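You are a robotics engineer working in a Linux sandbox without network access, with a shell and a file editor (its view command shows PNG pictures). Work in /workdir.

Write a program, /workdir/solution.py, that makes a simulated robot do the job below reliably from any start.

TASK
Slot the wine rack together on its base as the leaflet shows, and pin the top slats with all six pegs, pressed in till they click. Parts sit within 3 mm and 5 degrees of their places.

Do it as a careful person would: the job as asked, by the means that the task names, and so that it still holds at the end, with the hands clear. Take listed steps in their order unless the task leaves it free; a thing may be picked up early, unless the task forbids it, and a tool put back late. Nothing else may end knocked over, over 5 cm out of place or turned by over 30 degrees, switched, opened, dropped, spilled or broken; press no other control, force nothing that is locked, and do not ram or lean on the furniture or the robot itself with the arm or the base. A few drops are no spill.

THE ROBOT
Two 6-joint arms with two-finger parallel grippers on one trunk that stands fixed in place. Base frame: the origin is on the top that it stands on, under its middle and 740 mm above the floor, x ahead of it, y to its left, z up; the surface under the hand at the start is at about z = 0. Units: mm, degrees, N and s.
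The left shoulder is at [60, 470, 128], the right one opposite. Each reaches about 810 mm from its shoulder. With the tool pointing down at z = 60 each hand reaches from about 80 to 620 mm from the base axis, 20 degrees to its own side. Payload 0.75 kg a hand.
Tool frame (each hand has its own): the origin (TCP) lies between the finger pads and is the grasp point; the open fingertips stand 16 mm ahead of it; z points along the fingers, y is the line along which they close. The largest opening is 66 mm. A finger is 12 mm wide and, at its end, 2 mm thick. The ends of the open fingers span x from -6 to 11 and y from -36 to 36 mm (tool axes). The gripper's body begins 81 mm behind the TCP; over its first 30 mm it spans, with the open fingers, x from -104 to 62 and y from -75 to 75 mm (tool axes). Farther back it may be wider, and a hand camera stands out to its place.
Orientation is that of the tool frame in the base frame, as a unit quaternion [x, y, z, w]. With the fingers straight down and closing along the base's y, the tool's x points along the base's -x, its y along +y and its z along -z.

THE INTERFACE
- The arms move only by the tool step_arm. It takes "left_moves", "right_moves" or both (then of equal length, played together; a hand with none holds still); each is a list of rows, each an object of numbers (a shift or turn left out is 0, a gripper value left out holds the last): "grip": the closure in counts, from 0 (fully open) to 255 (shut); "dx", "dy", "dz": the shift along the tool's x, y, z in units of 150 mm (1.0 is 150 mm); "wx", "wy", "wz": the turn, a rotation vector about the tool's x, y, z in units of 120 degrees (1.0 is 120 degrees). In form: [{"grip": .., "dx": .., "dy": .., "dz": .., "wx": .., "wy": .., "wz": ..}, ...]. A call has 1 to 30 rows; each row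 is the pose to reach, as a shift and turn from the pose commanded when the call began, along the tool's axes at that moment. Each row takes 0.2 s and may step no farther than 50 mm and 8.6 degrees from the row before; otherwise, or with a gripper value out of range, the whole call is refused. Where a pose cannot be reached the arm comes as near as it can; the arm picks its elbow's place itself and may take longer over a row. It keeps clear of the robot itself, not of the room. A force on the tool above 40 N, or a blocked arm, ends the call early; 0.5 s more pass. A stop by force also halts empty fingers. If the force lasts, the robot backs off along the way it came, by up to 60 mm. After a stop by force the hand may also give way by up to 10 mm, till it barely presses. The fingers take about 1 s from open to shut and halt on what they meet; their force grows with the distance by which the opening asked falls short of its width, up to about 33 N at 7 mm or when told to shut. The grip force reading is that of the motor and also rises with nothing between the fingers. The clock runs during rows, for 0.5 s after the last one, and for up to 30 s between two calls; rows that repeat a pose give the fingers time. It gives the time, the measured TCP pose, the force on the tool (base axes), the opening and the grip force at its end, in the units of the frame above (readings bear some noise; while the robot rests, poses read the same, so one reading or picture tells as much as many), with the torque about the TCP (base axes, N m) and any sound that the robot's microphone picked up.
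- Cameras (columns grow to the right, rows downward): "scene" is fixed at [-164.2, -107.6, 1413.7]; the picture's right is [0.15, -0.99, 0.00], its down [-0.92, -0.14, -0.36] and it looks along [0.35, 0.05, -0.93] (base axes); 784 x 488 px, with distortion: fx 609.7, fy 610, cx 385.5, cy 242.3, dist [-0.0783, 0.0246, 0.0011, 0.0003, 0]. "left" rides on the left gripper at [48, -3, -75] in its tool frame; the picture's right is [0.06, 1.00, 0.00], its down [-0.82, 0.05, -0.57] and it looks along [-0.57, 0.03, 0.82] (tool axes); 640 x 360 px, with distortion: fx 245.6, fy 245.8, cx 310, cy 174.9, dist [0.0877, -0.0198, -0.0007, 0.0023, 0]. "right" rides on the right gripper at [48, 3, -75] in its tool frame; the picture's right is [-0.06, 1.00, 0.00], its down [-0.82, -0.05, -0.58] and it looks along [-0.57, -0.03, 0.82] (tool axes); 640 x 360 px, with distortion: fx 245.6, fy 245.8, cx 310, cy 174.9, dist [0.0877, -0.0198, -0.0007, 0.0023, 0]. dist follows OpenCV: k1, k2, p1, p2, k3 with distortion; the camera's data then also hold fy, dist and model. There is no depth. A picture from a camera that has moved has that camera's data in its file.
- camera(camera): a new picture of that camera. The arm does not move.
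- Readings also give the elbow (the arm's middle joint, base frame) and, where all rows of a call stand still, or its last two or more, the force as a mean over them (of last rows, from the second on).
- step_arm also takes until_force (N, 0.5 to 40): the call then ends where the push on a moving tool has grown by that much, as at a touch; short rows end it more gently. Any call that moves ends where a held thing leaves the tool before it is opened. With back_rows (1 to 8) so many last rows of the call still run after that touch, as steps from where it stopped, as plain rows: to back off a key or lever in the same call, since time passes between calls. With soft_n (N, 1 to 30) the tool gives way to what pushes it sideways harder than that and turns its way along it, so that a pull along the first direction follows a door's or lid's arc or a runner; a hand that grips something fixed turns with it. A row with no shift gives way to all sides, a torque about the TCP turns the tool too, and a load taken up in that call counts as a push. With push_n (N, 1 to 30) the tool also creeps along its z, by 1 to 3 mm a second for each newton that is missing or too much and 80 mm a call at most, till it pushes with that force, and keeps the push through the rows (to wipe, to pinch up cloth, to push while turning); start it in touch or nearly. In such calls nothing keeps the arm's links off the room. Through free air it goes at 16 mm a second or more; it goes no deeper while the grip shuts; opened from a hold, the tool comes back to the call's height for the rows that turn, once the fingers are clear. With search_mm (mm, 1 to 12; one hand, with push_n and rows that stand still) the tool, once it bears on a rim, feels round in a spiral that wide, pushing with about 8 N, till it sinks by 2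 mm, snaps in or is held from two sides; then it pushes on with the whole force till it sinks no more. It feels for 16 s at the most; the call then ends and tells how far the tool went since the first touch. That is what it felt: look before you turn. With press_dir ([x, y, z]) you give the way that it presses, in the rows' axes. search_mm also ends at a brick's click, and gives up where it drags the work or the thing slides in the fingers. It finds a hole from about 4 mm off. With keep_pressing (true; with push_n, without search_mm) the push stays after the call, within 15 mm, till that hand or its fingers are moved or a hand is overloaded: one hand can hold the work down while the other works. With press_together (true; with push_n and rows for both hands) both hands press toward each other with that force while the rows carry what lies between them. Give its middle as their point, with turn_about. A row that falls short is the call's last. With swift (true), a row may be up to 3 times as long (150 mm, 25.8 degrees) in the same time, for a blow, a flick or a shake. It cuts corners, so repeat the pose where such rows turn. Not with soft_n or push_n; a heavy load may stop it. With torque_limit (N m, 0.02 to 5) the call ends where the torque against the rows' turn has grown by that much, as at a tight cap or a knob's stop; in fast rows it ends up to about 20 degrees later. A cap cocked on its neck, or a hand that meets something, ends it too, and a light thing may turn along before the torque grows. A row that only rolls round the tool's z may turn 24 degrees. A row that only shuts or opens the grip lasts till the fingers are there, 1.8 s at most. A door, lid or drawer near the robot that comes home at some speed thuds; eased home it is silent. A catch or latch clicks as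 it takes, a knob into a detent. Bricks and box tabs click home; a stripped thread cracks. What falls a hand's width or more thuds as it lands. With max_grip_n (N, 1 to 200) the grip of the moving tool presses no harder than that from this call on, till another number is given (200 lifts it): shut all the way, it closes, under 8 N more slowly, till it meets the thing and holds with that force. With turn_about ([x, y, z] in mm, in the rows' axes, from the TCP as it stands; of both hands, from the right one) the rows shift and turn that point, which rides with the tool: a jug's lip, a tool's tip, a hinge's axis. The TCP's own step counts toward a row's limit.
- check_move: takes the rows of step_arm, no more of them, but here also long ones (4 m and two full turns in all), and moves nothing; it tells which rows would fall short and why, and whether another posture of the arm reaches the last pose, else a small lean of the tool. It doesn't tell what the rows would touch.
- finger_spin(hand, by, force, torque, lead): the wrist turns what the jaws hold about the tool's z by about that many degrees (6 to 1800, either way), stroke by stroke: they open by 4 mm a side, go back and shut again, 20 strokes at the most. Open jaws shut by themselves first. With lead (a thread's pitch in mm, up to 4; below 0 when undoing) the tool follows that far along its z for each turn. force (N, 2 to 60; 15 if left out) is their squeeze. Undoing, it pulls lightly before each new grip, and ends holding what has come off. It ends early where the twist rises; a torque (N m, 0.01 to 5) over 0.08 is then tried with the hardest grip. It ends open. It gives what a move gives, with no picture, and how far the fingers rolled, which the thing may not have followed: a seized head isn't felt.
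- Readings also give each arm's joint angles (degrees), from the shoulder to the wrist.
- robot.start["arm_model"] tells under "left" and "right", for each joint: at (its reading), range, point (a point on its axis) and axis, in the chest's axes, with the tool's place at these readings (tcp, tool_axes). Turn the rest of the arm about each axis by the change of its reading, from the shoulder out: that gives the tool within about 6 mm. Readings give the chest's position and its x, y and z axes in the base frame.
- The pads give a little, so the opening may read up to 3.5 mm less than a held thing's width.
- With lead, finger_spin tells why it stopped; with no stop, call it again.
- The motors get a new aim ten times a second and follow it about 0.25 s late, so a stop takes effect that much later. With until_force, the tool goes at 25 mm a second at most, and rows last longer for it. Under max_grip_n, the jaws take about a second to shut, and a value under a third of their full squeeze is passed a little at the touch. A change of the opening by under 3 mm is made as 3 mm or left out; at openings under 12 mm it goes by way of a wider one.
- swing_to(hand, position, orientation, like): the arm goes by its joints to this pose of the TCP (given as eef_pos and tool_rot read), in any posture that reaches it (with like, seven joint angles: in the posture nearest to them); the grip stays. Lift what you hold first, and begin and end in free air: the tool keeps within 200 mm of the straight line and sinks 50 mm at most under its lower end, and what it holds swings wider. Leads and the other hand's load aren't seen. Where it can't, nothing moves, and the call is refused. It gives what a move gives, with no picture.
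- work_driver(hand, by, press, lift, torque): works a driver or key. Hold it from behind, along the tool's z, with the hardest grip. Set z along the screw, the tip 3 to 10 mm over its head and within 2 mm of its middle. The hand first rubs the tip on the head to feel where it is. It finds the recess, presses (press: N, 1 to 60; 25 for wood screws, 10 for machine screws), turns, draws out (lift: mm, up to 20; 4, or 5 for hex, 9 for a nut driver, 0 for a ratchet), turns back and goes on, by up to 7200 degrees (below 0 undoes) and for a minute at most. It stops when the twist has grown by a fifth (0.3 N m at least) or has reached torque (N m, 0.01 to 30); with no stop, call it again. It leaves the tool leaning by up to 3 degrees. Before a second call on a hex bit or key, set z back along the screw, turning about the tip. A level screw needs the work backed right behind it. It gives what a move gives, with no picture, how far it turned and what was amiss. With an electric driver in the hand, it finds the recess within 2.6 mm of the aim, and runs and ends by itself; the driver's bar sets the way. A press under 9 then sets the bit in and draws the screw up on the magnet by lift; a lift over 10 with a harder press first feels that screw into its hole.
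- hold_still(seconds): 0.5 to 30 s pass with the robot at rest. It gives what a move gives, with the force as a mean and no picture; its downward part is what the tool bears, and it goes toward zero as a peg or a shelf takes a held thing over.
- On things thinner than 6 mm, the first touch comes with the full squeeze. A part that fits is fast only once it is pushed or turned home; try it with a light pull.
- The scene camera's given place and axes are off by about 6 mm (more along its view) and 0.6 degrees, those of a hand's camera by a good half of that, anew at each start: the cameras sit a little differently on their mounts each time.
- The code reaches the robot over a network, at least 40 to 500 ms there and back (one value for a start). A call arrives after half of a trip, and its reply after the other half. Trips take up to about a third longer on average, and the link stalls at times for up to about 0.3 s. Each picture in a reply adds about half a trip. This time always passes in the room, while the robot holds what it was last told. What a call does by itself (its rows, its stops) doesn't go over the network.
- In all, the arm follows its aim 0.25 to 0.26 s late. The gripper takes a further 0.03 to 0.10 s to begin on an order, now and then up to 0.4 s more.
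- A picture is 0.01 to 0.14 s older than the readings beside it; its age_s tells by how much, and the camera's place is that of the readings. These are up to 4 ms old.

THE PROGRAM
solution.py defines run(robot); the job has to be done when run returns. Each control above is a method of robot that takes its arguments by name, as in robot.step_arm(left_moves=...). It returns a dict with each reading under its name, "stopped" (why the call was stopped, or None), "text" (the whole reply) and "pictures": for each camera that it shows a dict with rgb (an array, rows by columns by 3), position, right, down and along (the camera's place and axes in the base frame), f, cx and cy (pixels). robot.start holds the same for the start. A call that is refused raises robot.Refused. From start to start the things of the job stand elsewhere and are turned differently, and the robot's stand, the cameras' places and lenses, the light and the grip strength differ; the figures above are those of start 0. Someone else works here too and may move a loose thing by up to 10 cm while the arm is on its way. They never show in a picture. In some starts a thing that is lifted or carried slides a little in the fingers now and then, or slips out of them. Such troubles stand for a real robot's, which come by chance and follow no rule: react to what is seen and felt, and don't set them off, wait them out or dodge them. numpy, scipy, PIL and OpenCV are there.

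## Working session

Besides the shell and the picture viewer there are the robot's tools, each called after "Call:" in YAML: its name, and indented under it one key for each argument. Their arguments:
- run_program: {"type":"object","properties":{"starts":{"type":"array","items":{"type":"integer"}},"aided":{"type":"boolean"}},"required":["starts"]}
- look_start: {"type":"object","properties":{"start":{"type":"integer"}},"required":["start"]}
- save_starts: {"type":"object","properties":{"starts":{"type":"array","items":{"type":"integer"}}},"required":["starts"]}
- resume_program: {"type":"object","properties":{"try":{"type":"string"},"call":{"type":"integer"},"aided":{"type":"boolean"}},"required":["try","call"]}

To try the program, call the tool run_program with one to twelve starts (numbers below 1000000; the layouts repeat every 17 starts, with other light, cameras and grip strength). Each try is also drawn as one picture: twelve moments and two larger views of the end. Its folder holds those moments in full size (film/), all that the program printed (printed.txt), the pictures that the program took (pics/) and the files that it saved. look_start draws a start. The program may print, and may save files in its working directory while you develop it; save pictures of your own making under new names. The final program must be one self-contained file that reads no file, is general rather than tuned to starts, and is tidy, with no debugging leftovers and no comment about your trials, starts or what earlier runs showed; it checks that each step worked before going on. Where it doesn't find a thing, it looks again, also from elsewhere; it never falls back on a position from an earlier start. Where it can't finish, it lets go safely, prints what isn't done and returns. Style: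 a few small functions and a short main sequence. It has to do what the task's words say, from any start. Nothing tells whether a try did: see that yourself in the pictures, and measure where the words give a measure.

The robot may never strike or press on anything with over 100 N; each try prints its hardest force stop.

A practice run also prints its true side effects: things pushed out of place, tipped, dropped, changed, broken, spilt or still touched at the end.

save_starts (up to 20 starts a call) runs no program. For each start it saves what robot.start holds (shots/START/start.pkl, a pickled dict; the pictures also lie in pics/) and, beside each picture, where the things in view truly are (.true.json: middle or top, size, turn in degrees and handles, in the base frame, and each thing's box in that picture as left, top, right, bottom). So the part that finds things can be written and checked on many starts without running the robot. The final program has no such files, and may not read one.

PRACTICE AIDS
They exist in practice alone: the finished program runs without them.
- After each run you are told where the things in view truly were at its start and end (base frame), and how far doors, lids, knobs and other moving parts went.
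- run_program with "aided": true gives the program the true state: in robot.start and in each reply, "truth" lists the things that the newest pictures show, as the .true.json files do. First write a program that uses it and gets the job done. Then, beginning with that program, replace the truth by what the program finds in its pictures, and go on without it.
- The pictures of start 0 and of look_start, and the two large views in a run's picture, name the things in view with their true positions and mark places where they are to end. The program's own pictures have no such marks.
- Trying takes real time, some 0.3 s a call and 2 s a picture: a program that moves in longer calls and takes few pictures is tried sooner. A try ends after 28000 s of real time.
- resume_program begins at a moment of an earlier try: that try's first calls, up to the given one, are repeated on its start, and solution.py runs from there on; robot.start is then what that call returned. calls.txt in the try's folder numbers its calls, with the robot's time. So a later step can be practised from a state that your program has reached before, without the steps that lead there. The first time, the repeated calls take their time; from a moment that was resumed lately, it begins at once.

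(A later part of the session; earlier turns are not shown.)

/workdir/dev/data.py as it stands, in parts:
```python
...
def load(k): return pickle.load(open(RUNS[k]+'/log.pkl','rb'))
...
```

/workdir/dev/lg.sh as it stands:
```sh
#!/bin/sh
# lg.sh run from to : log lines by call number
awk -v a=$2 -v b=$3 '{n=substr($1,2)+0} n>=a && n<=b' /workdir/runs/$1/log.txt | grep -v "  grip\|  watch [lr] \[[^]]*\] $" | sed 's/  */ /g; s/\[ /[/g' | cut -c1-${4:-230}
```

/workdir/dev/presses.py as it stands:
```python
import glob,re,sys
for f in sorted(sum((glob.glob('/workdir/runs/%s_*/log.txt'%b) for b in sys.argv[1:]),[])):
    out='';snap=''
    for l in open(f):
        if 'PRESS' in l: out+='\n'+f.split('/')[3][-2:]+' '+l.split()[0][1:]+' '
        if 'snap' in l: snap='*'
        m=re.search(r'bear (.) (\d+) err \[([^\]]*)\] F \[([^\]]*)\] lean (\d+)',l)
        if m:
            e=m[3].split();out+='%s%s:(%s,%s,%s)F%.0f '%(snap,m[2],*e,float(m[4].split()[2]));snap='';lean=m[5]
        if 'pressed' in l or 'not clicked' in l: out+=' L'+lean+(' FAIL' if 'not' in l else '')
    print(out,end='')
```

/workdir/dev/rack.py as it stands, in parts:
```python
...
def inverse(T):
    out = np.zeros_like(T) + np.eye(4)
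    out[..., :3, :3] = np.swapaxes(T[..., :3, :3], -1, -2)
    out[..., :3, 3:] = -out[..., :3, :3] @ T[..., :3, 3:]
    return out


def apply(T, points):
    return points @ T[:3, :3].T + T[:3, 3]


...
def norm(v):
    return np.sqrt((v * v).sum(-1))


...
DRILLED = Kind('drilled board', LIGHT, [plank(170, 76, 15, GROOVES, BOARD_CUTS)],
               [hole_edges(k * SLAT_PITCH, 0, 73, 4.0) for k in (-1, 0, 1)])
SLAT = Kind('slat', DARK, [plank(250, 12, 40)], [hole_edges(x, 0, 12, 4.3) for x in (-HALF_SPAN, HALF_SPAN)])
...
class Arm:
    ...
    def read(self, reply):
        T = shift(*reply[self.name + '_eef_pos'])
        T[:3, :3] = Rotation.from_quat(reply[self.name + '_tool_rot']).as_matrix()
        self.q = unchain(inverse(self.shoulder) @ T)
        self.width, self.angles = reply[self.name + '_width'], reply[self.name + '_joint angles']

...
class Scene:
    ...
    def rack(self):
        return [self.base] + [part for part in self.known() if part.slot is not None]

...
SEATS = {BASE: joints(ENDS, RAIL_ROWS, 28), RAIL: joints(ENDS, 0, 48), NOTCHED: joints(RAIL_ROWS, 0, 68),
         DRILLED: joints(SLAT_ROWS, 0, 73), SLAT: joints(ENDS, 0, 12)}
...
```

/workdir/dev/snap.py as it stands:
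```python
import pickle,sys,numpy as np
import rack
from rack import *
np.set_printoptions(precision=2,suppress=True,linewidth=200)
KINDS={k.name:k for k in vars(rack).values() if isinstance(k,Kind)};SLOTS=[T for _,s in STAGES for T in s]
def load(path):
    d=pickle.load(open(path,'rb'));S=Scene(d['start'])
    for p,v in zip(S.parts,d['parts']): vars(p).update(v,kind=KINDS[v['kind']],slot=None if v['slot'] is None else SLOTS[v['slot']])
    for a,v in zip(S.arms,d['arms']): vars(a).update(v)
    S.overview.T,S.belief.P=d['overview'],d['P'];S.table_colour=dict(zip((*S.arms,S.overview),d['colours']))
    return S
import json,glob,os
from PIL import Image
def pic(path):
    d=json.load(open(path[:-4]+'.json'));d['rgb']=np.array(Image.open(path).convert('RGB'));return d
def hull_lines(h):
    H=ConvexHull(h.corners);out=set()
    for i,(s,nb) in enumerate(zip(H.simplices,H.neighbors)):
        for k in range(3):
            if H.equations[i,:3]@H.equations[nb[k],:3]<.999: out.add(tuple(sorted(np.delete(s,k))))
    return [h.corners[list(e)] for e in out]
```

```bash
cd /workdir; dev/lg.sh 028_start73 331 470 190 | grep -v "travel [lr] \[2[67]" | head -90
```

```text
[336 622s] look s:0.83 l:0.83 r:0.78 | 
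[336 622s] CARRY left d4 [273.8 268.8 38. ] -> [398.1 221.5 197.8] slot cost 3.2 lean 20/20 at [33. 0. 44.9] cpu 51
[339 632s] travel l [300.8 305.7 93. ] err [-0.2 -0.2 0.4]
[341 632s] look l:0.77 s:0.83 | 
[342 636s] straight l d [-7.5 -10. -47.6] err [0.5 -0.3 0.3] [-0.1 0.2 0.1] F [0.7 0.8 2.2] CONTACT
[344 640s] straight l d [0. 0. 55.] err [-0.4 0. -0.9] [-0.3 -0.2 0.1] F [-0.7 -0.3 -4.4] 
[347 651s] travel l [366.4 217.5 257.8] err [-0.4 0.1 -1.8]
[351 659s] look l:0.61 r:0.78 | d4 [0.5 -0.3 0.4] 0.76/253 ; r9 [0.2 0.1 0. ] 0.48/73 ; inhand [-0. 0.2 -0.9 0.8 0.1 0.6]
[352 662s] straight l d [0.3 0.8 -38.6] err [-0. 0.4 1.1] [0. 0. -0.1] F [3.3 -3. 0.7] 
[354 662s] look l:0.65 r:0.74 | d4 [0. -0.1 -0.2] 0.71/236 ; inhand [-0. 0.2 -0.6 0.7 -0. 0.6] ; feet [-0. -0.6 16.8 -0. -0.6 17. ]
[355 664s] straight l d [0.3 -0.4 -5. ] err [-0.3 -0.5 -0.6] [-0.2 -0.1 0.1] F [-0.1 0.5 0.7] 
[356 666s] straight l d [0.3 0.5 -12.9] err [-0.5 -0.3 1.5] [-0. 0.1 -0.1] F [-0.5 0.1 4.9] CONTACT
[358 666s] look l:0.64 r:0.73 | d4 [0.1 0.4 0.4] 0.75/215 ; r9 [0. -0.1 0. ] 0.40/80 ; inhand [0.1 0. -0.7 1.3 0.3 0.5] ; feet [-0.2 -0.8 0.9 -0.2 -0.4 -0.1]
[360 670s] straight l d [-13.3 -0.7 47.6] err [-1. 0.1 0. ] [-0.1 0.2 0. ] F [0.5 -0.4 -3. ] 
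[362 670s] look l:0.73 r:0.74 | r9 [-0.1 -0. 0. ] 0.40/63 ; feet [-0.4 -0.7 -0.1 -0.4 -0.3 -0.1]
[362 670s] CARRY right d3 [403.2 -174.5 38. ] -> [422.4 12.4 197.7] slot cost 3.9 lean 40/40 at [-2.5 -0. 43.9] cpu 52
[366 682s] travel r [403.4 -201.4 84.6] err [1.8 -0.1 -0.4]
[368 682s] look r:0.79 s:0.85 | r7 [-0.1 0.1 -0. ] 0.41/33
[369 684s] straight r d [-2.5 0.3 0.4] err [-0.4 -0.1 -1.1] [0.2 -0.2 -0.1] F [5. 1.6 -1.1] 
[370 686s] straight r d [1.9 24.5 -39.5] err [-0.6 0.7 1.9] [-0.1 -0.2 -0.2] F [-4.1 -1.4 1.7] CONTACT
[371 688s] straight r d [0.6 -0.7 -2.4] err [-0.2 0.5 2. ] [-0.1 -0.1 0. ] F [0.5 0.4 1.8] CONTACT
[373 691s] straight r d [0. 0. 55.] err [-0.6 -1.1 -2.2] [0. -0.3 0.2] F [0.9 0.2 -4.2] 
[376 705s] travel r [418.2 11. 260.1] err [-1. -0.5 0.1]
[381 714s] look r:0.77 l:0.76 | d3 [-0.2 -0.3 0.2] 0.72/233 ; l13 [-0.2 1.1 0. ] 0.78/71 ; inhand [-0.1 0.2 0.7 0.3 -0. -0.5]
[382 717s] straight r d [2. 0. -37.6] err [-0.4 1. -0.6] [-0. -0.3 -0.4] F [4.4 8.5 2. ] 
[384 717s] look r:0.76 l:0.74 | d3 [-0.2 0. -0.2] 0.68/212 ; inhand [-0.4 0.2 0.7 0.1 -0.1 -0.5] ; feet [0.6 -0.9 14.9 0.6 -0.7 15.6]
[385 719s] straight r d [0.6 -1.1 -3.2] err [0.3 0.2 -3.2] [-0.3 -0.1 0.1] F [4.4 10.3 0.5] 
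[386 721s] straight r d [-0.3 -0.2 3.2] err [-0. 0.5 -0.4] [-0. -0.2 -0.3] F [1.1 1. -3.3] 
[387 723s] straight r d [0. -0.5 -13.1] err [-0.2 -0.6 1.6] [-0.1 -0.1 0. ] F [4.1 9. 1.7] CONTACT
[389 723s] look r:0.77 l:0.73 | d3 [-0. -0.2 -0.1] 0.64/189 ; inhand [-0.5 0.3 0.7 -0.3 0. -0.8] ; feet [0. 1.4 0. 0. 1.2 -0. ]
[391 728s] straight r d [-24.3 -2.6 41.1] err [0.6 -0.3 1.2] [0.1 0. 0.1] F [0.2 0.9 -2. ] 
[393 728s] look r:0.80 l:0.72 | feet [0.4 1.3 -0. 0.4 0.7 0.2]
[393 728s] CARRY left s10 [434.5 408.8 5.9] -> [354.8 110.5 238.6] slot cost 3.1 lean 20/20 at [2.5 -0. 20.3] cpu 54
[398 747s] travel l [435.4 424.1 67.5] err [0.6 -0.1 -0.4]
[400 747s] chase s10
[400 747s] look l:0.48 s:0.64 | r9 [-0.1 -0. 0. ] 0.47/30 ; s10 LOST(0.04/184)
[400 747s] PRINT Trying again, as something has been moved
[400 747s] RECOVER
[401 750s] travel l [435.4 424.5 130.1] err [-0.1 0.4 0.1]
[407 754s] look s:0.80 l:0.69 r:0.88 | 
[410 754s] find s10[482 445]
[410 754s] CARRY left s10 [481.5 445.1 5.7] -> [354.4 110.8 238.6] slot cost 3.1 lean 20/20 at [-2.5 0. 20.3] cpu 60
[412 769s] travel l [482.5 428.9 68.2] err [0.4 -0.7 0.6]
[414 769s] look l:1.00 s:0.83 | r7 [-0. -0. 0.] 0.37/27
[415 772s] straight l d [-1.2 13.7 -47.5] err [-0.2 0.6 0.3] [-0.2 -0.1 -0.2] F [1.8 -0.7 1.8] CONTACT
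[417 776s] straight l d [0. 0. 55.] err [-0.9 0.8 -1.3] [-0.4 -0.3 -0.2] F [-0.8 0.4 -2.9] 
[419 784s] travel l [353.7 111.9 306.3] err [-1. -0. -2.]
[424 794s] look l:0.82 r:0.86 | s10 [0.7 0.3 -0.2] 0.85/264 ; inhand [0.9 0.8 -0.3 0.9 0.1 -0.1]
[425 797s] straight l d [0.6 0.1 -35.1] err [0.3 -0.2 0.1] [-0. -0. 0.1] F [4.5 -4.6 2.6] 
[427 797s] look l:0.80 r:0.87 | s10 [0.2 -0.1 -0.1] 0.93/207 ; inhand [0.8 1. -0.1 0.7 0. 0. ] ; feet [-0.4 -0.3 16.2 -0.4 -0.7 15.7]
[428 799s] straight l d [-0.4 0.3 -3.9] err [-0. -0.1 1.1] [-0.1 -0. 0.3] F [4.2 -4.4 3.1] 
[429 801s] straight l d [0. 0.1 -14.6] err [-0.4 0.3 1.4] [-0. -0.1 0.2] F [5. -4. 2.8] CONTACT
[431 801s] look l:0.79 r:0.88 | s10 [0. -1.1 -0.1] 0.95/188 ; inhand [-0.2 1.2 0.5 1.9 0.2 -0.6] ; feet [-0.8 0.5 -0.4 -0.8 0.7 -0. ]
[433 806s] straight l d [-2.1 12.9 47.7] err [0. 0.8 0.5] [-0.1 -0.2 0. ] F [-2.4 2. -2.6] 
[435 806s] look l:0.77 r:0.87 | s10 [0.1 0.8 -0. ] 0.93/237 ; feet [0. 0.4 -0.3 0. 0.5 -0.2]
[435 806s] CARRY left s12 [116.8 35. 6. ] -> [465.8 123.7 238.7] slot cost 4.2 lean 30/30 at [5.2 -0. 20.6] cpu 61
[438 819s] travel l [117.4 58.6 66.8] err [-0.8 -0.6 1.3]
[440 819s] look l:0.80 s:0.79 | r7 [-0.1 0.1 -0. ] 0.48/33
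[441 822s] straight l d [-0.3 -18.7 -45.5] err [0.2 -0.3 0.2] [0.2 0.2 0.2] F [-1.3 4.1 0.4] CONTACT
[443 825s] straight l d [0. 0. 55.] err [-0.5 -0.2 -0.4] [0.2 0.2 0. ] F [0.7 0.2 -3.6] 
[444 830s] travel l [467.7 126.3 309.8] err [1.5 1.1 -0.7]
[448 838s] look l:0.78 r:0.78 | b0 [-0.2 -0. -0. ] 0.39/73 ; s12 [1. -0.7 1.1] 0.91/276 ; inhand [1.6 1. -0.3 0.2 0.1 -0.1]
[449 841s] straight l d [-3.3 -0.4 -38.7] err [-0. 0.4 -0.5] [0.1 0. 0.2] F [8.1 -3.9 2.6] 
[451 841s] look l:0.76 r:0.81 | s12 [-0.1 -0.2 0.1] 0.94/220 ; inhand [1.4 0.9 -0.2 0.1 0.1 -0.1] ; feet [0.1 0.4 15.5 0.1 -0.4 15.6]
[452 843s] straight l d [0.1 -0.2 -3.6] err [-0.2 -0.1 2.3] [-0. 0. 0.] F [6. -3.3 2.1] 
[453 845s] straight l d [0.2 0.1 -2.3] err [0.3 0.4 -1.4] [-0.1 -0.1 -0.2] F [6.7 -4.4 2.1] 
[454 846s] straight l d [-0.3 -0.4 1.4] err [-0. 0.2 -1.5] [0.1 0.1 -0.1] F [-5.3 2.5 -3.2] 
[455 848s] straight l d [0. -0.2 -12. ] err [-0. 0.8 1.5] [-0.3 -0. -0. ] F [6.6 -3.5 2.1] CONTACT
[457 848s] look l:0.83 r:0.83 | s12 [0.2 -0.5 -0.1] 0.92/186 ; inhand [0.9 1.1 0.2 0.5 0.1 -0.3] ; feet [0.2 -0.6 -0.2 0.2 -0. 0. ]
[459 852s] straight l d [-2.3 19.1 44.8] err [-0.5 0.2 1.7] [0. -0.2 -0.1] F [-4.3 1.7 -3.2] 
[461 852s] look l:0.80 r:0.81 | feet [0.7 -0.2 -0.1 0.7 -0.2 -0.5]
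[461 852s] CARRY right s11 [532.3 -366.2 6. ] -> [167.1 -129.1 6. ] relay cost 9.0 lean 0/0 at [-3.2 -0. 18. ] cpu 62
[465 868s] travel r [536.2 -367.1 68.9] err [0.8 -0. 1. ]
[467 868s] look r:0.85 s:0.79 | r7 [0.1 0.1 -0. ] 0.44/33
[468 871s] straight r d [-0.7 -0. -50.5] err [-0.5 1.2 0.4] [-0.2 -0.3 0. ] F [0.5 0.4 1.7] CONTACT
[469 873s] straight r d [0.5 -1.2 -0.9] err [-0.1 0.2 0.1] [-0. 0. 0.2] F [-6.1 -0.9 -0.6] CONTACT
```

View /workdir/runs/028_start73/film.png

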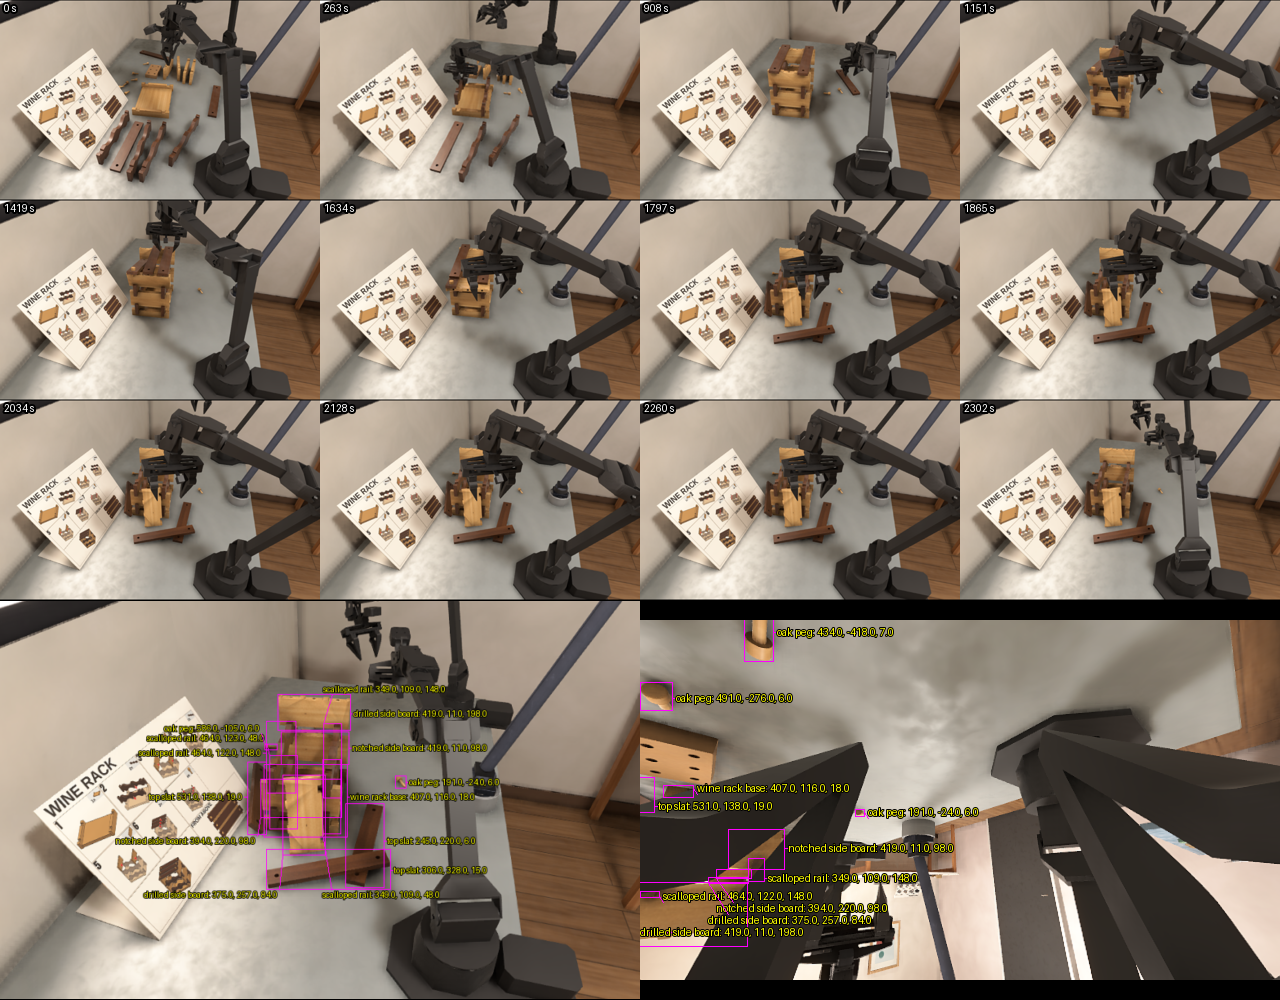

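```bash
cd /workdir; dev/lg.sh 028_start73 470 850 170 | grep -v "travel [lr] \[2[67].* [-]*4[34]" | grep -v "straight.*\] $" | head -90
```

```text
[473 884s] travel r [165.9 -125.4 73.1] err [0.3 0.8 -0. ]
[477 890s] look r:0.93 l:0.92 | s11 [-0.3 -0.1 -0. ] 0.94/257 ; inhand [-0. 0.4 0.2 0.8 -0.1 -0.2]
[479 894s] straight r d [-0.3 0.8 -7.6] err [-1. -0.3 1.3] [-0.1 -0.1 -0. ] F [-0.2 -2.3 7.8] CONTACT
[482 899s] look r:0.82 | 
[482 899s] CARRY left s11 [166.8 -128.8 6. ] -> [410.1 117.2 238.7] slot cost 3.7 lean 20/20 at [-2.5 0. 20.3] cpu 63
[485 908s] travel l [159. -115. 67.6] err [-0.8 0.1 -0.3]
[487 908s] look l:0.94 s:0.82 | 
[488 911s] straight l d [6.8 -12.1 -46.7] err [0.5 1. 0.9] [0.3 -0. -0. ] F [-1. 6.7 0.7] CONTACT
[489 912s] straight l d [-0.5 -1. -1.4] err [0.3 0.3 0.7] [0.1 -0.1 0. ] F [-1. 8.1 -0.5] CONTACT
[492 920s] travel l [409.4 120.4 307.4] err [-1.1 1.5 -2. ]
[497 930s] look l:0.78 r:0.82 | s11 [0.5 0.6 1. ] 0.81/260 ; inhand [0.5 0.6 -0.3 -0.1 0. 0.1]
[500 932s] look l:0.67 r:0.82 | s11 [0.1 -0. -0.1] 0.86/200 ; inhand [0.5 0.7 -0.1 -0.2 0. 0.1] ; feet [-0.7 -0.2 15.3 -0.7 -0.5 15.8]
[502 937s] straight l d [-0.3 0.2 -13. ] err [0.3 -0.5 1.3] [-0.1 0. 0. ] F [6.2 -4.5 1.9] CONTACT
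[504 937s] look l:0.72 r:0.80 | s11 [0.2 0.2 -0. ] 0.83/189 ; inhand [0.7 1. -0.2 0.1 -0.1 0. ] ; feet [-0.6 -0.1 -0. -0.6 -0.4 -0.5]
[508 942s] look l:0.66 r:0.82 | feet [-0.3 0.3 0.1 -0.3 -0.4 -0.5]
[508 942s] CARRY left p15 [260.8 15.4 6.5] -> [453.3 228.1 251.8] slot cost 2.7 lean 30/50 at [-6.4 -0. 42.1] cpu 64
[513 958s] travel l [219.7 17.6 62.8] err [-0.6 -0.6 1.1]
[515 958s] look l:0.80 s:0.80 | r7 [0.1 0.1 -0. ] 0.46/33
[516 961s] straight l d [19.8 -0.7 -45.4] err [0.4 -0.3 0. ] [0.2 0.1 -0. ] F [0.3 -0.6 2.4] CONTACT
[520 972s] travel l [452.7 234.7 305.2] err [0. 1. 0.4]
[524 979s] look l:0.83 r:0.83 | p15 [0.8 1. 0.6] 0.83/87 ; inhand [-0.5 1. -0.9 0.2 0.2 1.1] ; feet [2.7 -1.1 43.2]
[528 983s] look l:0.80 r:0.85 | p15 [0.1 -0.2 0. ] 0.83/86 ; inhand [-0.5 1. -0.9 0.2 -0.3 1. ] ; feet [-0.6 0. 33.9]
[530 987s] straight l d [-0.2 0.1 -17. ] err [0.2 -1.2 3.5] [-0.3 -0.6 -0.4] F [1.9 0.2 8.1] CONTACT
[532 987s] chase s12
[532 987s] look l:0.63 r:0.80 | d4 [0.1 -0.5 -0. ] 0.32/59 ; s12 [3.2 -3.2 -1.7] 0.60/158 ; p15 [0.2 -0.1 -0.3] 0.65/63 ; inhand [-0.1 1.5 -0.8 1.8 -1.2 1.6] ; feet [2.3 
[536 991s] look l:0.71 r:0.75 | s12 [-0.8 0.9 0.4] 0.58/165 ; p15 [-0.4 1.1 0.2] 0.72/100 ; feet [2.4 0.6 16.4]
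[536 991s] PUSH s12 [469.2 120.7 237.8] right [466.1 -27.2 249.1] [476.2 49.1 249.1] -> [474.8 187.1 237.8]
[539 1005s] travel r [465.4 -63.7 274.5] err [-0.7 -0.8 0.3]
[541 1005s] look r:0.70 s:0.80 | r7 [-0.2 0.3 -0. ] 0.43/33 ; s12 [-1. 0.6 0.2] 0.50/130
[542 1008s] straight r d [0.6 36.5 -25.4] err [-0.9 -0.5 1.8] [0. 0.1 -0.1] F [-4.7 -3.2 -0.6] CONTACT
[543 1012s] straight r d [10.9 76.8 -1.8] err [-0.3 -0.2 2.7] [0. -0.2 -0.1] F [-5.8 -5.3 -1. ] CONTACT
[546 1015s] chase s12
[546 1015s] chase p15
[546 1015s] look r:0.42 s:0.62 | d3 [0.4 -0.2 -0.1] 0.43/112 ; d4 [0.1 -0.2 -0. ] 0.11/33 ; r7 [0.2 -0.1 -0. ] 0.45/33 ; s12 LOST(0.11/130) ; p15 [-2.9 20.1 -2.9] 0.15/31
[550 1020s] find s12?
[557 1034s] find s12?
[564 1052s] find s12?
[572 1073s] find s12?
[580 1094s] find s12?
[588 1116s] find s12?
[595 1137s] find s12?
[605 1168s] find s12?
[616 1203s] find s12?
[616 1203s] MISSING ['s12']
[622 1219s] find s12?
[627 1231s] find s12?
[635 1251s] find s12?
[644 1274s] find s12?
[653 1298s] find s12?
[661 1322s] find s12?
[668 1343s] find s12?
[676 1367s] find s12?
[685 1395s] find s12?
[685 1395s] MISSING ['s12']
[685 1395s] PRINT Trying again, as no slat was to be seen
[685 1395s] RECOVER
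[693 1412s] chase s10
[693 1412s] look s:0.72 l:0.63 r:0.76 | d4 [-0. 0.2 0. ] 0.21/160 ; s10 [-1.1 7. 1. ] 0.45/121
[693 1412s] CARRY left s10 [353.6 117.8 240.5] -> [354.3 111. 238.5] slot cost 3.6 lean 20/20 at [-2.5 0. 20.3] cpu 146
[695 1419s] travel l [350.2 132.8 301.9] err [-0.6 0.3 -0.7]
[697 1419s] look l:0.74 s:0.70 | d4 [0.2 0.1 0. ] 0.24/84 ; s10 [0.7 -1.1 -0.4] 0.86/147 ; feet [6.4 0.3 -0.3 6.4 0.8 1.2]
[699 1423s] straight l d [2.5 -12.4 -46.9] err [0. -0.7 0. ] [0.2 0. 0. ] F [1.2 0.7 1.9] CONTACT
[702 1428s] travel l [355.2 111.5 308. ] err [-0.1 0.1 -0.4]
[706 1436s] look l:0.87 r:0.77 | d4 [-0.2 -0.4 0. ] 0.24/80 ; s10 [1.2 -0. -0.4] 0.81/267 ; inhand [1.1 1.3 -0.5 0.5 -0. -0.2]
[709 1439s] look l:0.73 r:0.78 | d4 [0.3 -0. 0. ] 0.17/63 ; s10 [-0.2 -0.1 0.4] 0.87/198 ; inhand [0.9 1.1 -0.9 0.6 -0. -0.3] ; feet [-0.3 1.6 16.3 -0.3 0.9 16.3]
[711 1444s] straight l d [0.5 0.2 -13.6] err [-0.1 0.1 2.9] [0.1 -0.1 0. ] F [0.9 -1.7 3.1] CONTACT
[713 1444s] look l:0.72 r:0.82 | d4 [0.1 -0. 0. ] 0.32/49 ; s10 [0.3 -1.2 -0.3] 0.92/186 ; inhand [-0.1 1.2 -0.1 0.6 0.2 -0.4] ; feet [-1.1 0.3 0.8 -1.1 0.3 1.3]
[717 1448s] chase s11
[717 1448s] look l:0.77 r:0.80 | d4 [-0.2 0. 0. ] 0.22/75 ; s11 [-0.6 3.4 0.2] 0.74/210 ; feet [-0.5 0.4 -0.4 -0.5 0.1 1. ]
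[717 1448s] CARRY left s11 [410.9 120.2 239.7] -> [465.9 123.8 238.6] slot cost 4.4 lean 29/30 at [-5.2 0. 20.6] cpu 146
[720 1458s] travel l [406.9 143. 300. ] err [-1.2 -0.7 0.5]
[722 1458s] look l:0.53 s:0.69 | d4 [0.1 0.1 0. ] 0.20/83 ; r6 [0. -0. -0.] 0.27/126
[723 1462s] straight l d [3.4 -17.9 -45.1] err [0.5 -0.6 0.7] [0.1 0.1 0.1] F [1.7 -0.7 2.9] CONTACT
[726 1468s] travel l [466.5 127. 310.9] err [-0.1 0.7 1.2]
[730 1475s] chase p15
[730 1475s] look l:0.84 r:0.73 | d4 [-0. -0.2 0. ] 0.12/57 ; s11 [0.9 0.4 0.1] 0.90/279 ; p15 LOST(0.16/37) ; inhand [1.7 0.8 -0.3 -0.2 -0.2 -0.1]
[733 1478s] chase s11
[733 1478s] look l:0.55 r:0.64 | b0 [0.1 -0.1 0. ] 0.47/93 ; d4 [0. -0.1 0. ] 0.19/31 ; s11 [0.2 -0.2 0.1] 0.13/220 ; inhand [0.2 0.9 0.1 -0.4 4.6 0.1] ; feet [0. 0.8 8.9
[735 1483s] straight l d [-0.1 0.1 -14.4] err [-0. 1.1 4.4] [-0.3 -0.2 0.1] F [6.4 -3.1 3.5] CONTACT
[737 1483s] chase s10
[737 1483s] look l:0.73 r:0.58 | r6 [-0.1 -0. -0. ] 0.44/96 ; s10 [-5.6 2.7 -12.2] 0.11/128 ; s11 [0.1 -0.4 0.2] 0.93/181 ; inhand [-0.7 1. 0.4 0.1 6.5 0.1] ; feet [0.9 -
[738 1488s] wiggle err [0.4 0.3 -0.8]
[739 1490s] straight l d [-0.4 -0.3 -1.1] err [0.1 -0.7 -0. ] [-0. -0.3 -0.2] F [4.1 -1.8 2.8] CONTACT
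[741 1490s] look l:0.69 r:0.68 | s11 [0.1 -0.7 -0.1] 0.94/170 ; inhand [-1.1 1.1 1. 0.2 6.1 0.1] ; feet [-1.3 -0.4 -0.4 -1.3 0.4 -2.9]
[744 1492s] look l:0.66 r:0.69 | d4 [-0.1 -0.1 0. ] 0.04/34 ; s11 [-0.4 1.2 0.1] 0.94/208 ; inhand [-0.1 0.8 0.2 0.2 6.1 0.2] ; feet [0.3 -0.4 17.5 0.3 0.5 15.4]
[746 1492s] look l:0.67 r:0.69 | d4 [-0. -0.1 0. ] 0.05/36 ; r6 [-0. -0.1 0. ] 0.49/117 ; s11 [0. -0. 0.1] 0.96/208 ; inhand [-0.2 0.8 0.2 0.1 6. 0.2] ; feet [0.3 -0.5 17
[749 1499s] straight l d [0.3 -0.3 -14.3] err [-0.3 0.4 1.3] [0.1 0. -0. ] F [7.1 -2.8 0.7] CONTACT
[751 1499s] look l:0.72 r:0.67 | r6 [0. 0.1 0. ] 0.46/117 ; s11 [0.2 -0.4 -0.1] 0.95/172 ; inhand [-0.4 0.9 0.6 0.2 6. 0. ] ; feet [-0.1 -0. -0.2 -0.1 0.7 -0.4]
[755 1503s] chase s11
[755 1503s] look l:0.48 r:0.56 | s11 [0.3 0.3 -13. ] 0.13/231 ; feet [0.4 0. 0.6 -1.4 0.3 -27.2]
```

```bash
cd /workdir/dev; cat pm.py; ./lg.sh 028_start73 520 536 400 | cut -c1-330; python3 pm.py 028_start73 527 528 531 532 535 536
```

```text
import sys
sys.path.insert(0,'/workdir/dev')
from rp import *
R=Run(sys.argv[1]);ims=[]
for n in map(int,sys.argv[2:]):
    k=min(R.pics,key=lambda c:abs(c-n));im=cv2.imread(R.pics[k]);im=cv2.resize(im,(640,int(im.shape[0]*640/im.shape[1])))
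    im=cv2.copyMakeBorder(im,0,400-im.shape[0],0,0,0);cv2.putText(im,'%d %s'%(k,R.pics[k].split('_')[-1]),(5,20),0,.7,(0,255,255),2);ims.append(im)
while len(ims)%2: ims.append(ims[0]*0)
cv2.imwrite('/tmp/p.png',np.vstack([np.hstack(ims[i:i+2]) for i in range(0,len(ims),2)]))
[520 972s] travel l [452.7 234.7 305.2] err [0. 1. 0.4]
[524 979s] look l:0.83 r:0.83 | p15 [0.8 1. 0.6] 0.83/87 ; inhand [-0.5 1. -0.9 0.2 0.2 1.1] ; feet [2.7 -1.1 43.2]
[525 981s] straight l d [-0.9 -2.7 -9.3] err [-1.5 -0. 1.1] [0.1 -0.2 0.2] F [4.5 -1.8 1.2] 
[526 983s] straight l d [1.5 0. -1.1] err [0.1 -0.4 -0.1] [0.1 -0.1 -0. ] F [-3.7 1.4 -2.5] 
[528 983s] look l:0.80 r:0.85 | p15 [0.1 -0.2 0. ] 0.83/86 ; inhand [-0.5 1. -0.9 0.2 -0.3 1. ] ; feet [-0.6 0. 33.9]
[529 985s] straight l d [-0.1 0.4 -3.9] err [0.2 -0.1 -0.5] [0.1 -0.1 -0.1] F [0.3 1. 2.1] 
[530 987s] straight l d [-0.2 0.1 -17. ] err [0.2 -1.2 3.5] [-0.3 -0.6 -0.4] F [1.9 0.2 8.1] CONTACT
[532 987s] chase s12
[532 987s] look l:0.63 r:0.80 | d4 [0.1 -0.5 -0. ] 0.32/59 ; s12 [3.2 -3.2 -1.7] 0.60/158 ; p15 [0.2 -0.1 -0.3] 0.65/63 ; inhand [-0.1 1.5 -0.8 1.8 -1.2 1.6] ; feet [2.3 0.9 16.4]
[534 991s] straight l d [-10.8 26.9 36.5] err [-0.5 0.6 0.1] [-0. -0.3 -0.2] F [1.2 -0.1 -2.4] 
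[536 991s] look l:0.71 r:0.75 | s12 [-0.8 0.9 0.4] 0.58/165 ; p15 [-0.4 1.1 0.2] 0.72/100 ; feet [2.4 0.6 16.4]
[536 991s] PUSH s12 [469.2 120.7 237.8] right [466.1 -27.2 249.1] [476.2 49.1 249.1] -> [474.8 187.1 237.8]
```

View /tmp/p.png

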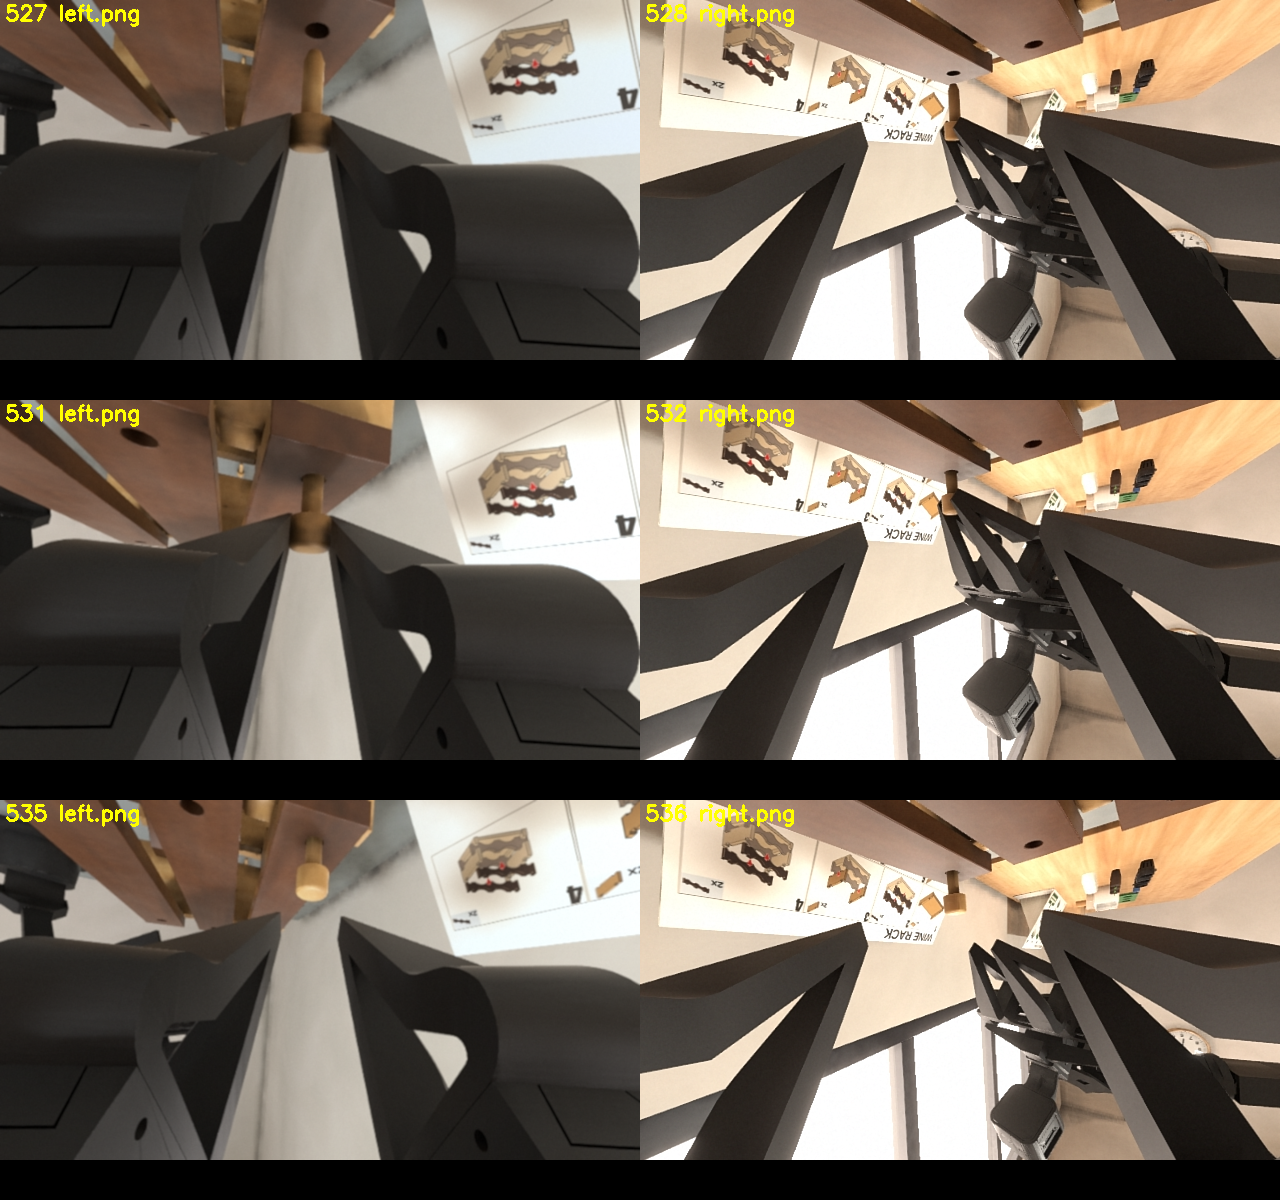

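```bash
cd /workdir/dev; cat > t41.py <<'E'
import glob,re,sys
from rp import *
for f in sorted(sum((glob.glob('/workdir/runs/%s_*/log.txt'%b) for b in sys.argv[1:]),[])):
    L=open(f).read().split('\n');out=[]
    for i,l in enumerate(L):
        if 'PRESS' in l:
            call=int(l.split()[0][1:]);S=load(os.path.dirname(f)+'/snap/%04d.pkl'%call)
            peg=S.parts[int(l.split()[-1][1:])];T=S.base.T@peg.slot
            def near(kind):
                P=np.vstack([apply(inverse(T)@p.T,SEATS[kind]) for p in S.rack() if p.kind is kind]);return P[np.argmin(norm(P[:,:2]))]
            first=next(x for x in L[i:] if 'bear' in x);z=float(re.search(r'err \[([^\]]*)\]',first)[1].split()[2])
            tip=apply(inverse(T)@peg.T,np.zeros(3))
            out.append('%s%.1f/%.1f(%.1f|%.1f)'%('*' if z>2 else '',tip[2],z,near(SLAT)[0]-near(DRILLED)[0],tip[0]-near(DRILLED)[0]))
    print(f.split('/')[3][-2:],' '.join(out))
E
python3 t41.py 028 027 2>&1 | cut -c1-220
```

```text
t0 17.5/-1.4(-0.2|-0.1) 17.0/-1.4(-0.7|-0.1) 18.2/-1.0(-0.7|0.8) 14.2/-0.4(-0.0|1.0) 14.2/-0.6(-0.4|0.0) 16.6/-0.9(-0.2|1.0)
t1 16.4/0.4(0.4|0.4) 16.9/0.4(-0.2|1.0) 17.0/-0.1(-0.1|-0.9) 12.6/-0.7(0.4|1.0) 18.4/-1.3(1.1|-2.0) 15.3/-0.1(1.4|0.8)
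10 16.7/-1.4(0.6|0.3) 17.5/-0.6(0.5|2.8) 16.6/-1.0(-0.2|3.8) 14.2/0.2(0.9|0.5) 17.3/-1.7(1.1|-1.7) 17.5/-1.8(-0.4|-1.2)
11 15.1/-1.3(0.4|-0.5) 17.2/-1.0(-0.8|1.7) 17.7/-1.4(-0.1|0.9) 17.0/-0.8(-0.8|-0.4) 17.7/-0.7(0.3|1.8) 19.0/-0.8(-0.2|0.9)
t2 
t3 
t4 
t5 
t6 17.2/-1.3(0.1|0.3) 17.1/-1.5(0.0|0.1) 17.3/-0.6(-0.2|-0.8) 18.5/-0.1(-0.1|-0.2) 16.8/-0.0(-0.6|-0.9) 1.5/-0.2(-0.6|-1.2) 1.5/-0.9(-0.6|-0.3) 1.3/-0.9(-0.6|-0.2) 1.1/-0.9(-0.6|-0.6)
t7 
t8 
t9 
61 17.8/-1.2(-0.1|-1.1) 14.3/-1.0(-0.1|2.8) 18.5/-1.4(-0.7|0.6) 16.6/-0.5(-0.5|2.5) 17.3/-0.6(0.3|3.1) 16.3/-1.4(0.2|-3.1)
62 17.2/-0.8(-1.4|-0.4) 16.5/-1.2(0.7|1.6) 17.2/-1.2(-0.0|-1.5) 17.8/-1.0(-1.1|0.9) 17.6/-0.3(0.4|1.4) 18.9/-0.8(-0.4|0.7)
63 17.6/-0.3(0.4|2.2) 17.3/0.1(0.6|0.9) *14.5/4.8(-1.2|0.4) *14.5/4.8(-1.2|-1.1) *14.1/4.7(-1.2|0.8) 14.9/-0.4(0.6|3.1) 17.9/-1.7(0.8|0.4) 18.2/-0.9(0.3|-0.1)
64 16.5/0.2(-0.1|0.3) 16.7/-0.5(0.3|0.2) 17.5/-1.3(-0.0|-2.5) 17.1/-1.8(0.2|0.5) 16.9/-0.9(0.1|-2.0) 15.4/-0.1(-0.8|2.8)
65 14.9/-0.1(-1.2|0.1) 16.5/-0.7(-0.4|2.0) 14.0/-0.1(-1.1|2.3) 16.6/-1.1(-0.8|-5.3) 16.5/-1.1(-0.6|-0.2) 17.7/-0.8(-0.3|-0.8)
66 17.2/-2.2(0.5|0.6) *14.8/2.7(-3.1|-2.5) *13.9/2.5(-3.1|-4.0) 18.1/-2.2(1.0|-0.8) 17.3/-0.2(0.0|0.4) 18.8/0.4(-0.8|0.5) 17.7/0.2(0.4|0.9)
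67 14.9/-0.0(0.3|0.4) 16.6/-0.8(0.4|1.5) 16.5/-1.8(-0.1|1.4) 16.9/-1.3(-0.2|-1.9) 17.5/-1.5(-0.1|-0.6) 16.5/-0.6(0.3|1.4)
73 
74 16.5/-0.5(-0.5|-0.2) 17.4/-1.3(1.0|1.0) 17.8/-1.6(0.7|0.1) 15.6/-0.3(-0.9|0.3) 18.4/-1.4(0.6|-0.6) 15.0/-1.2(-1.2|-0.2)
75 16.4/-1.4(-0.2|-3.2) 15.5/-1.4(-0.0|0.2) 17.3/-1.4(-0.2|-0.4) 17.0/0.1(0.2|1.2) 17.7/-0.5(0.2|1.4) 14.9/-0.6(-0.1|-0.1)
76 16.4/-0.5(-0.4|0.3) 17.5/-0.5(-0.4|0.4) 18.1/-0.3(0.6|-0.1) 17.1/-0.2(-0.1|-0.9) 16.5/0.8(-0.8|-0.0) 15.0/-0.4(0.8|1.0)
77 17.0/-0.0(0.4|1.1) 17.6/-1.3(-1.0|-1.7) 16.8/-0.9(0.5|-0.3) 17.5/-1.8(-0.3|0.4) 12.7/-0.9(-0.6|3.0) 16.3/-0.3(-0.8|0.0)
```

```bash
cd /workdir/dev; ./lg.sh 028_start66 330 492 260 | grep "CARRY\|PRESS\|feet\|chase\|s1[012] \[" | cut -c1-230 | awk '/CARRY|PRESS/{if(p)print p; print; p=""; next} /chase/{print;next} {if ($0 ~ /; s1[012] \[|\| s1[012] \[/ && $0 !~ /inhand/ || $0 ~ /p1/) {print; p=""} else p=$0}'; python3 presses.py 018 022 | grep -c . ; python3 presses.py 018 022 | grep FAIL | cut -c1-200
```

```text
[363 624s] look r:0.75 l:0.77 | s10 [0.5 -3.2 -0.2] 0.88/215 ; feet [-2.5 0.3 -0.2 -2.5 0. -0.4]
[363 624s] CARRY right s11 [77.9 -177.1 6. ] -> [159.5 -33.6 6. ] relay cost 11.3 lean 0/0 at [3.2 0. 18. ] cpu 54
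[382 660s] look r:0.81 | s11 [-0.1 2. 0. ] 0.88/111
[382 660s] CARRY left s11 [159.4 -31.6 6. ] -> [492.6 -3.8 238.6] slot cost 6.8 lean 40/40 at [67.8 -0. 20.3] cpu 55
[408 697s] look l:0.88 r:0.75 | feet [0.5 -0.3 -0.4 0.5 -0.6 -0.7]
[408 697s] CARRY right p14 [516.5 -400.2 6.5] -> [401.2 -127.7 251.6] slot cost 2.7 lean 30/50 at [-6.4 -0. 42.1] cpu 56
[422 725s] look r:0.79 l:0.86 | d4 [0.1 -0.1 -0. ] 0.47/38 ; p14 [-0.2 1.2 0.7] 0.83/102 ; inhand [-1.3 0.1 0.8 -1.6 0.3 -1.2] ; feet [2. 1.2 44.5]
[425 726s] look r:0.82 l:0.86 | p14 [-0.1 0. -0. ] 0.82/100 ; inhand [-1.2 0.1 0.8 -1.6 0. -0.9] ; feet [0.6 0.5 33.8]
[431 733s] look r:0.77 l:0.85 | p14 [0.4 0.1 0.1] 0.77/81 ; inhand [-1.5 -0.2 0.9 -3.7 0.2 -3.8] ; feet [0.4 -0. 16.4]
[435 737s] look r:0.81 l:0.84 | p14 [0.1 -0.8 0.2] 0.74/111 ; feet [-0.2 0. 16.5]
[435 737s] PRESS p14
[447 761s] CARRY right p16 [569. -385.8 6.5] -> [456.5 -117.5 251.6] slot cost 2.7 lean 30/50 at [-6.4 -0. 42.1] cpu 57
[460 787s] look r:0.81 l:0.89 | p16 [-0. 1.2 -0.4] 0.79/104 ; inhand [0.3 0.1 0.7 -2.2 -0.1 -1.7] ; feet [0.6 -0.2 44.5]
[463 789s] look r:0.80 l:0.88 | p16 [-0. 0. 0.1] 0.80/101 ; inhand [0.2 0. 0.5 -2.3 -0.3 -1.5] ; feet [0.6 0.3 35.2]
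[467 793s] look r:0.74 l:0.84 | p16 [-0.1 0. 0.2] 0.70/70 ; inhand [0.2 -0.6 0.4 -5.4 -0.5 -2.9] ; feet [0.3 -0.4 14.3]
[471 796s] look r:0.83 l:0.84 | feet [0.8 -0.4 14.3]
[471 796s] PRESS p16
118
49 459 12:(-2.,-0.7,-1.)F13 22:(-2.8,-0.9,0.7)F21 25:(-2.9,-2.,-1.3)F16 28:(-3.1,-2.1,-2.8)F18  L20 FAIL
49 511 12:(-1.8,-0.9,-0.7)F10 22:(-3.2,-2.3,1.3)F20 25:(-2.8,-3.,2.4)F21 28:(-2.5,-3.8,-0.9)F17  L30 FAIL
49 674 12:(-2.,1.5,-0.1)F12 22:(-3.4,3.1,2.2)F21 25:(-3.5,3.4,3.1)F24 28:(-3.7,4.3,0.4)F18  L30 FAIL
53 589 12:(-1.2,1.,-0.6)F12 22:(-2.6,2.4,1.5)F21 25:(-2.5,3.,-0.5)F20 28:(-2.6,3.6,-1.2)F21  L10 FAIL
56 541 12:(-1.8,2.1,-0.7)F11 22:(-3.2,4.3,2.4)F20 25:(-3.1,4.4,4.)F22 28:(-3.,4.2,3.7)F22  L40 FAIL
56 564 12:(0.,3.,0.6)F12 22:(-1.6,5.3,1.2)F20 25:(-1.7,5.5,2.8)F22 28:(-1.3,5.9,2.5)F22  L40 FAIL
59 451 12:(-1.2,0.9,-0.2)F12 22:(-1.6,1.4,1.9)F20 25:(-2.4,2.2,-1.3)F18 28:(-2.9,2.3,-1.8)F17  L10 FAIL
59 519 12:(-0.7,1.5,0.5)F13 22:(-1.2,2.8,2.8)F23 25:(-1.9,3.1,-0.)F21 28:(-2.4,3.1,-0.9)F20  L10 FAIL
```

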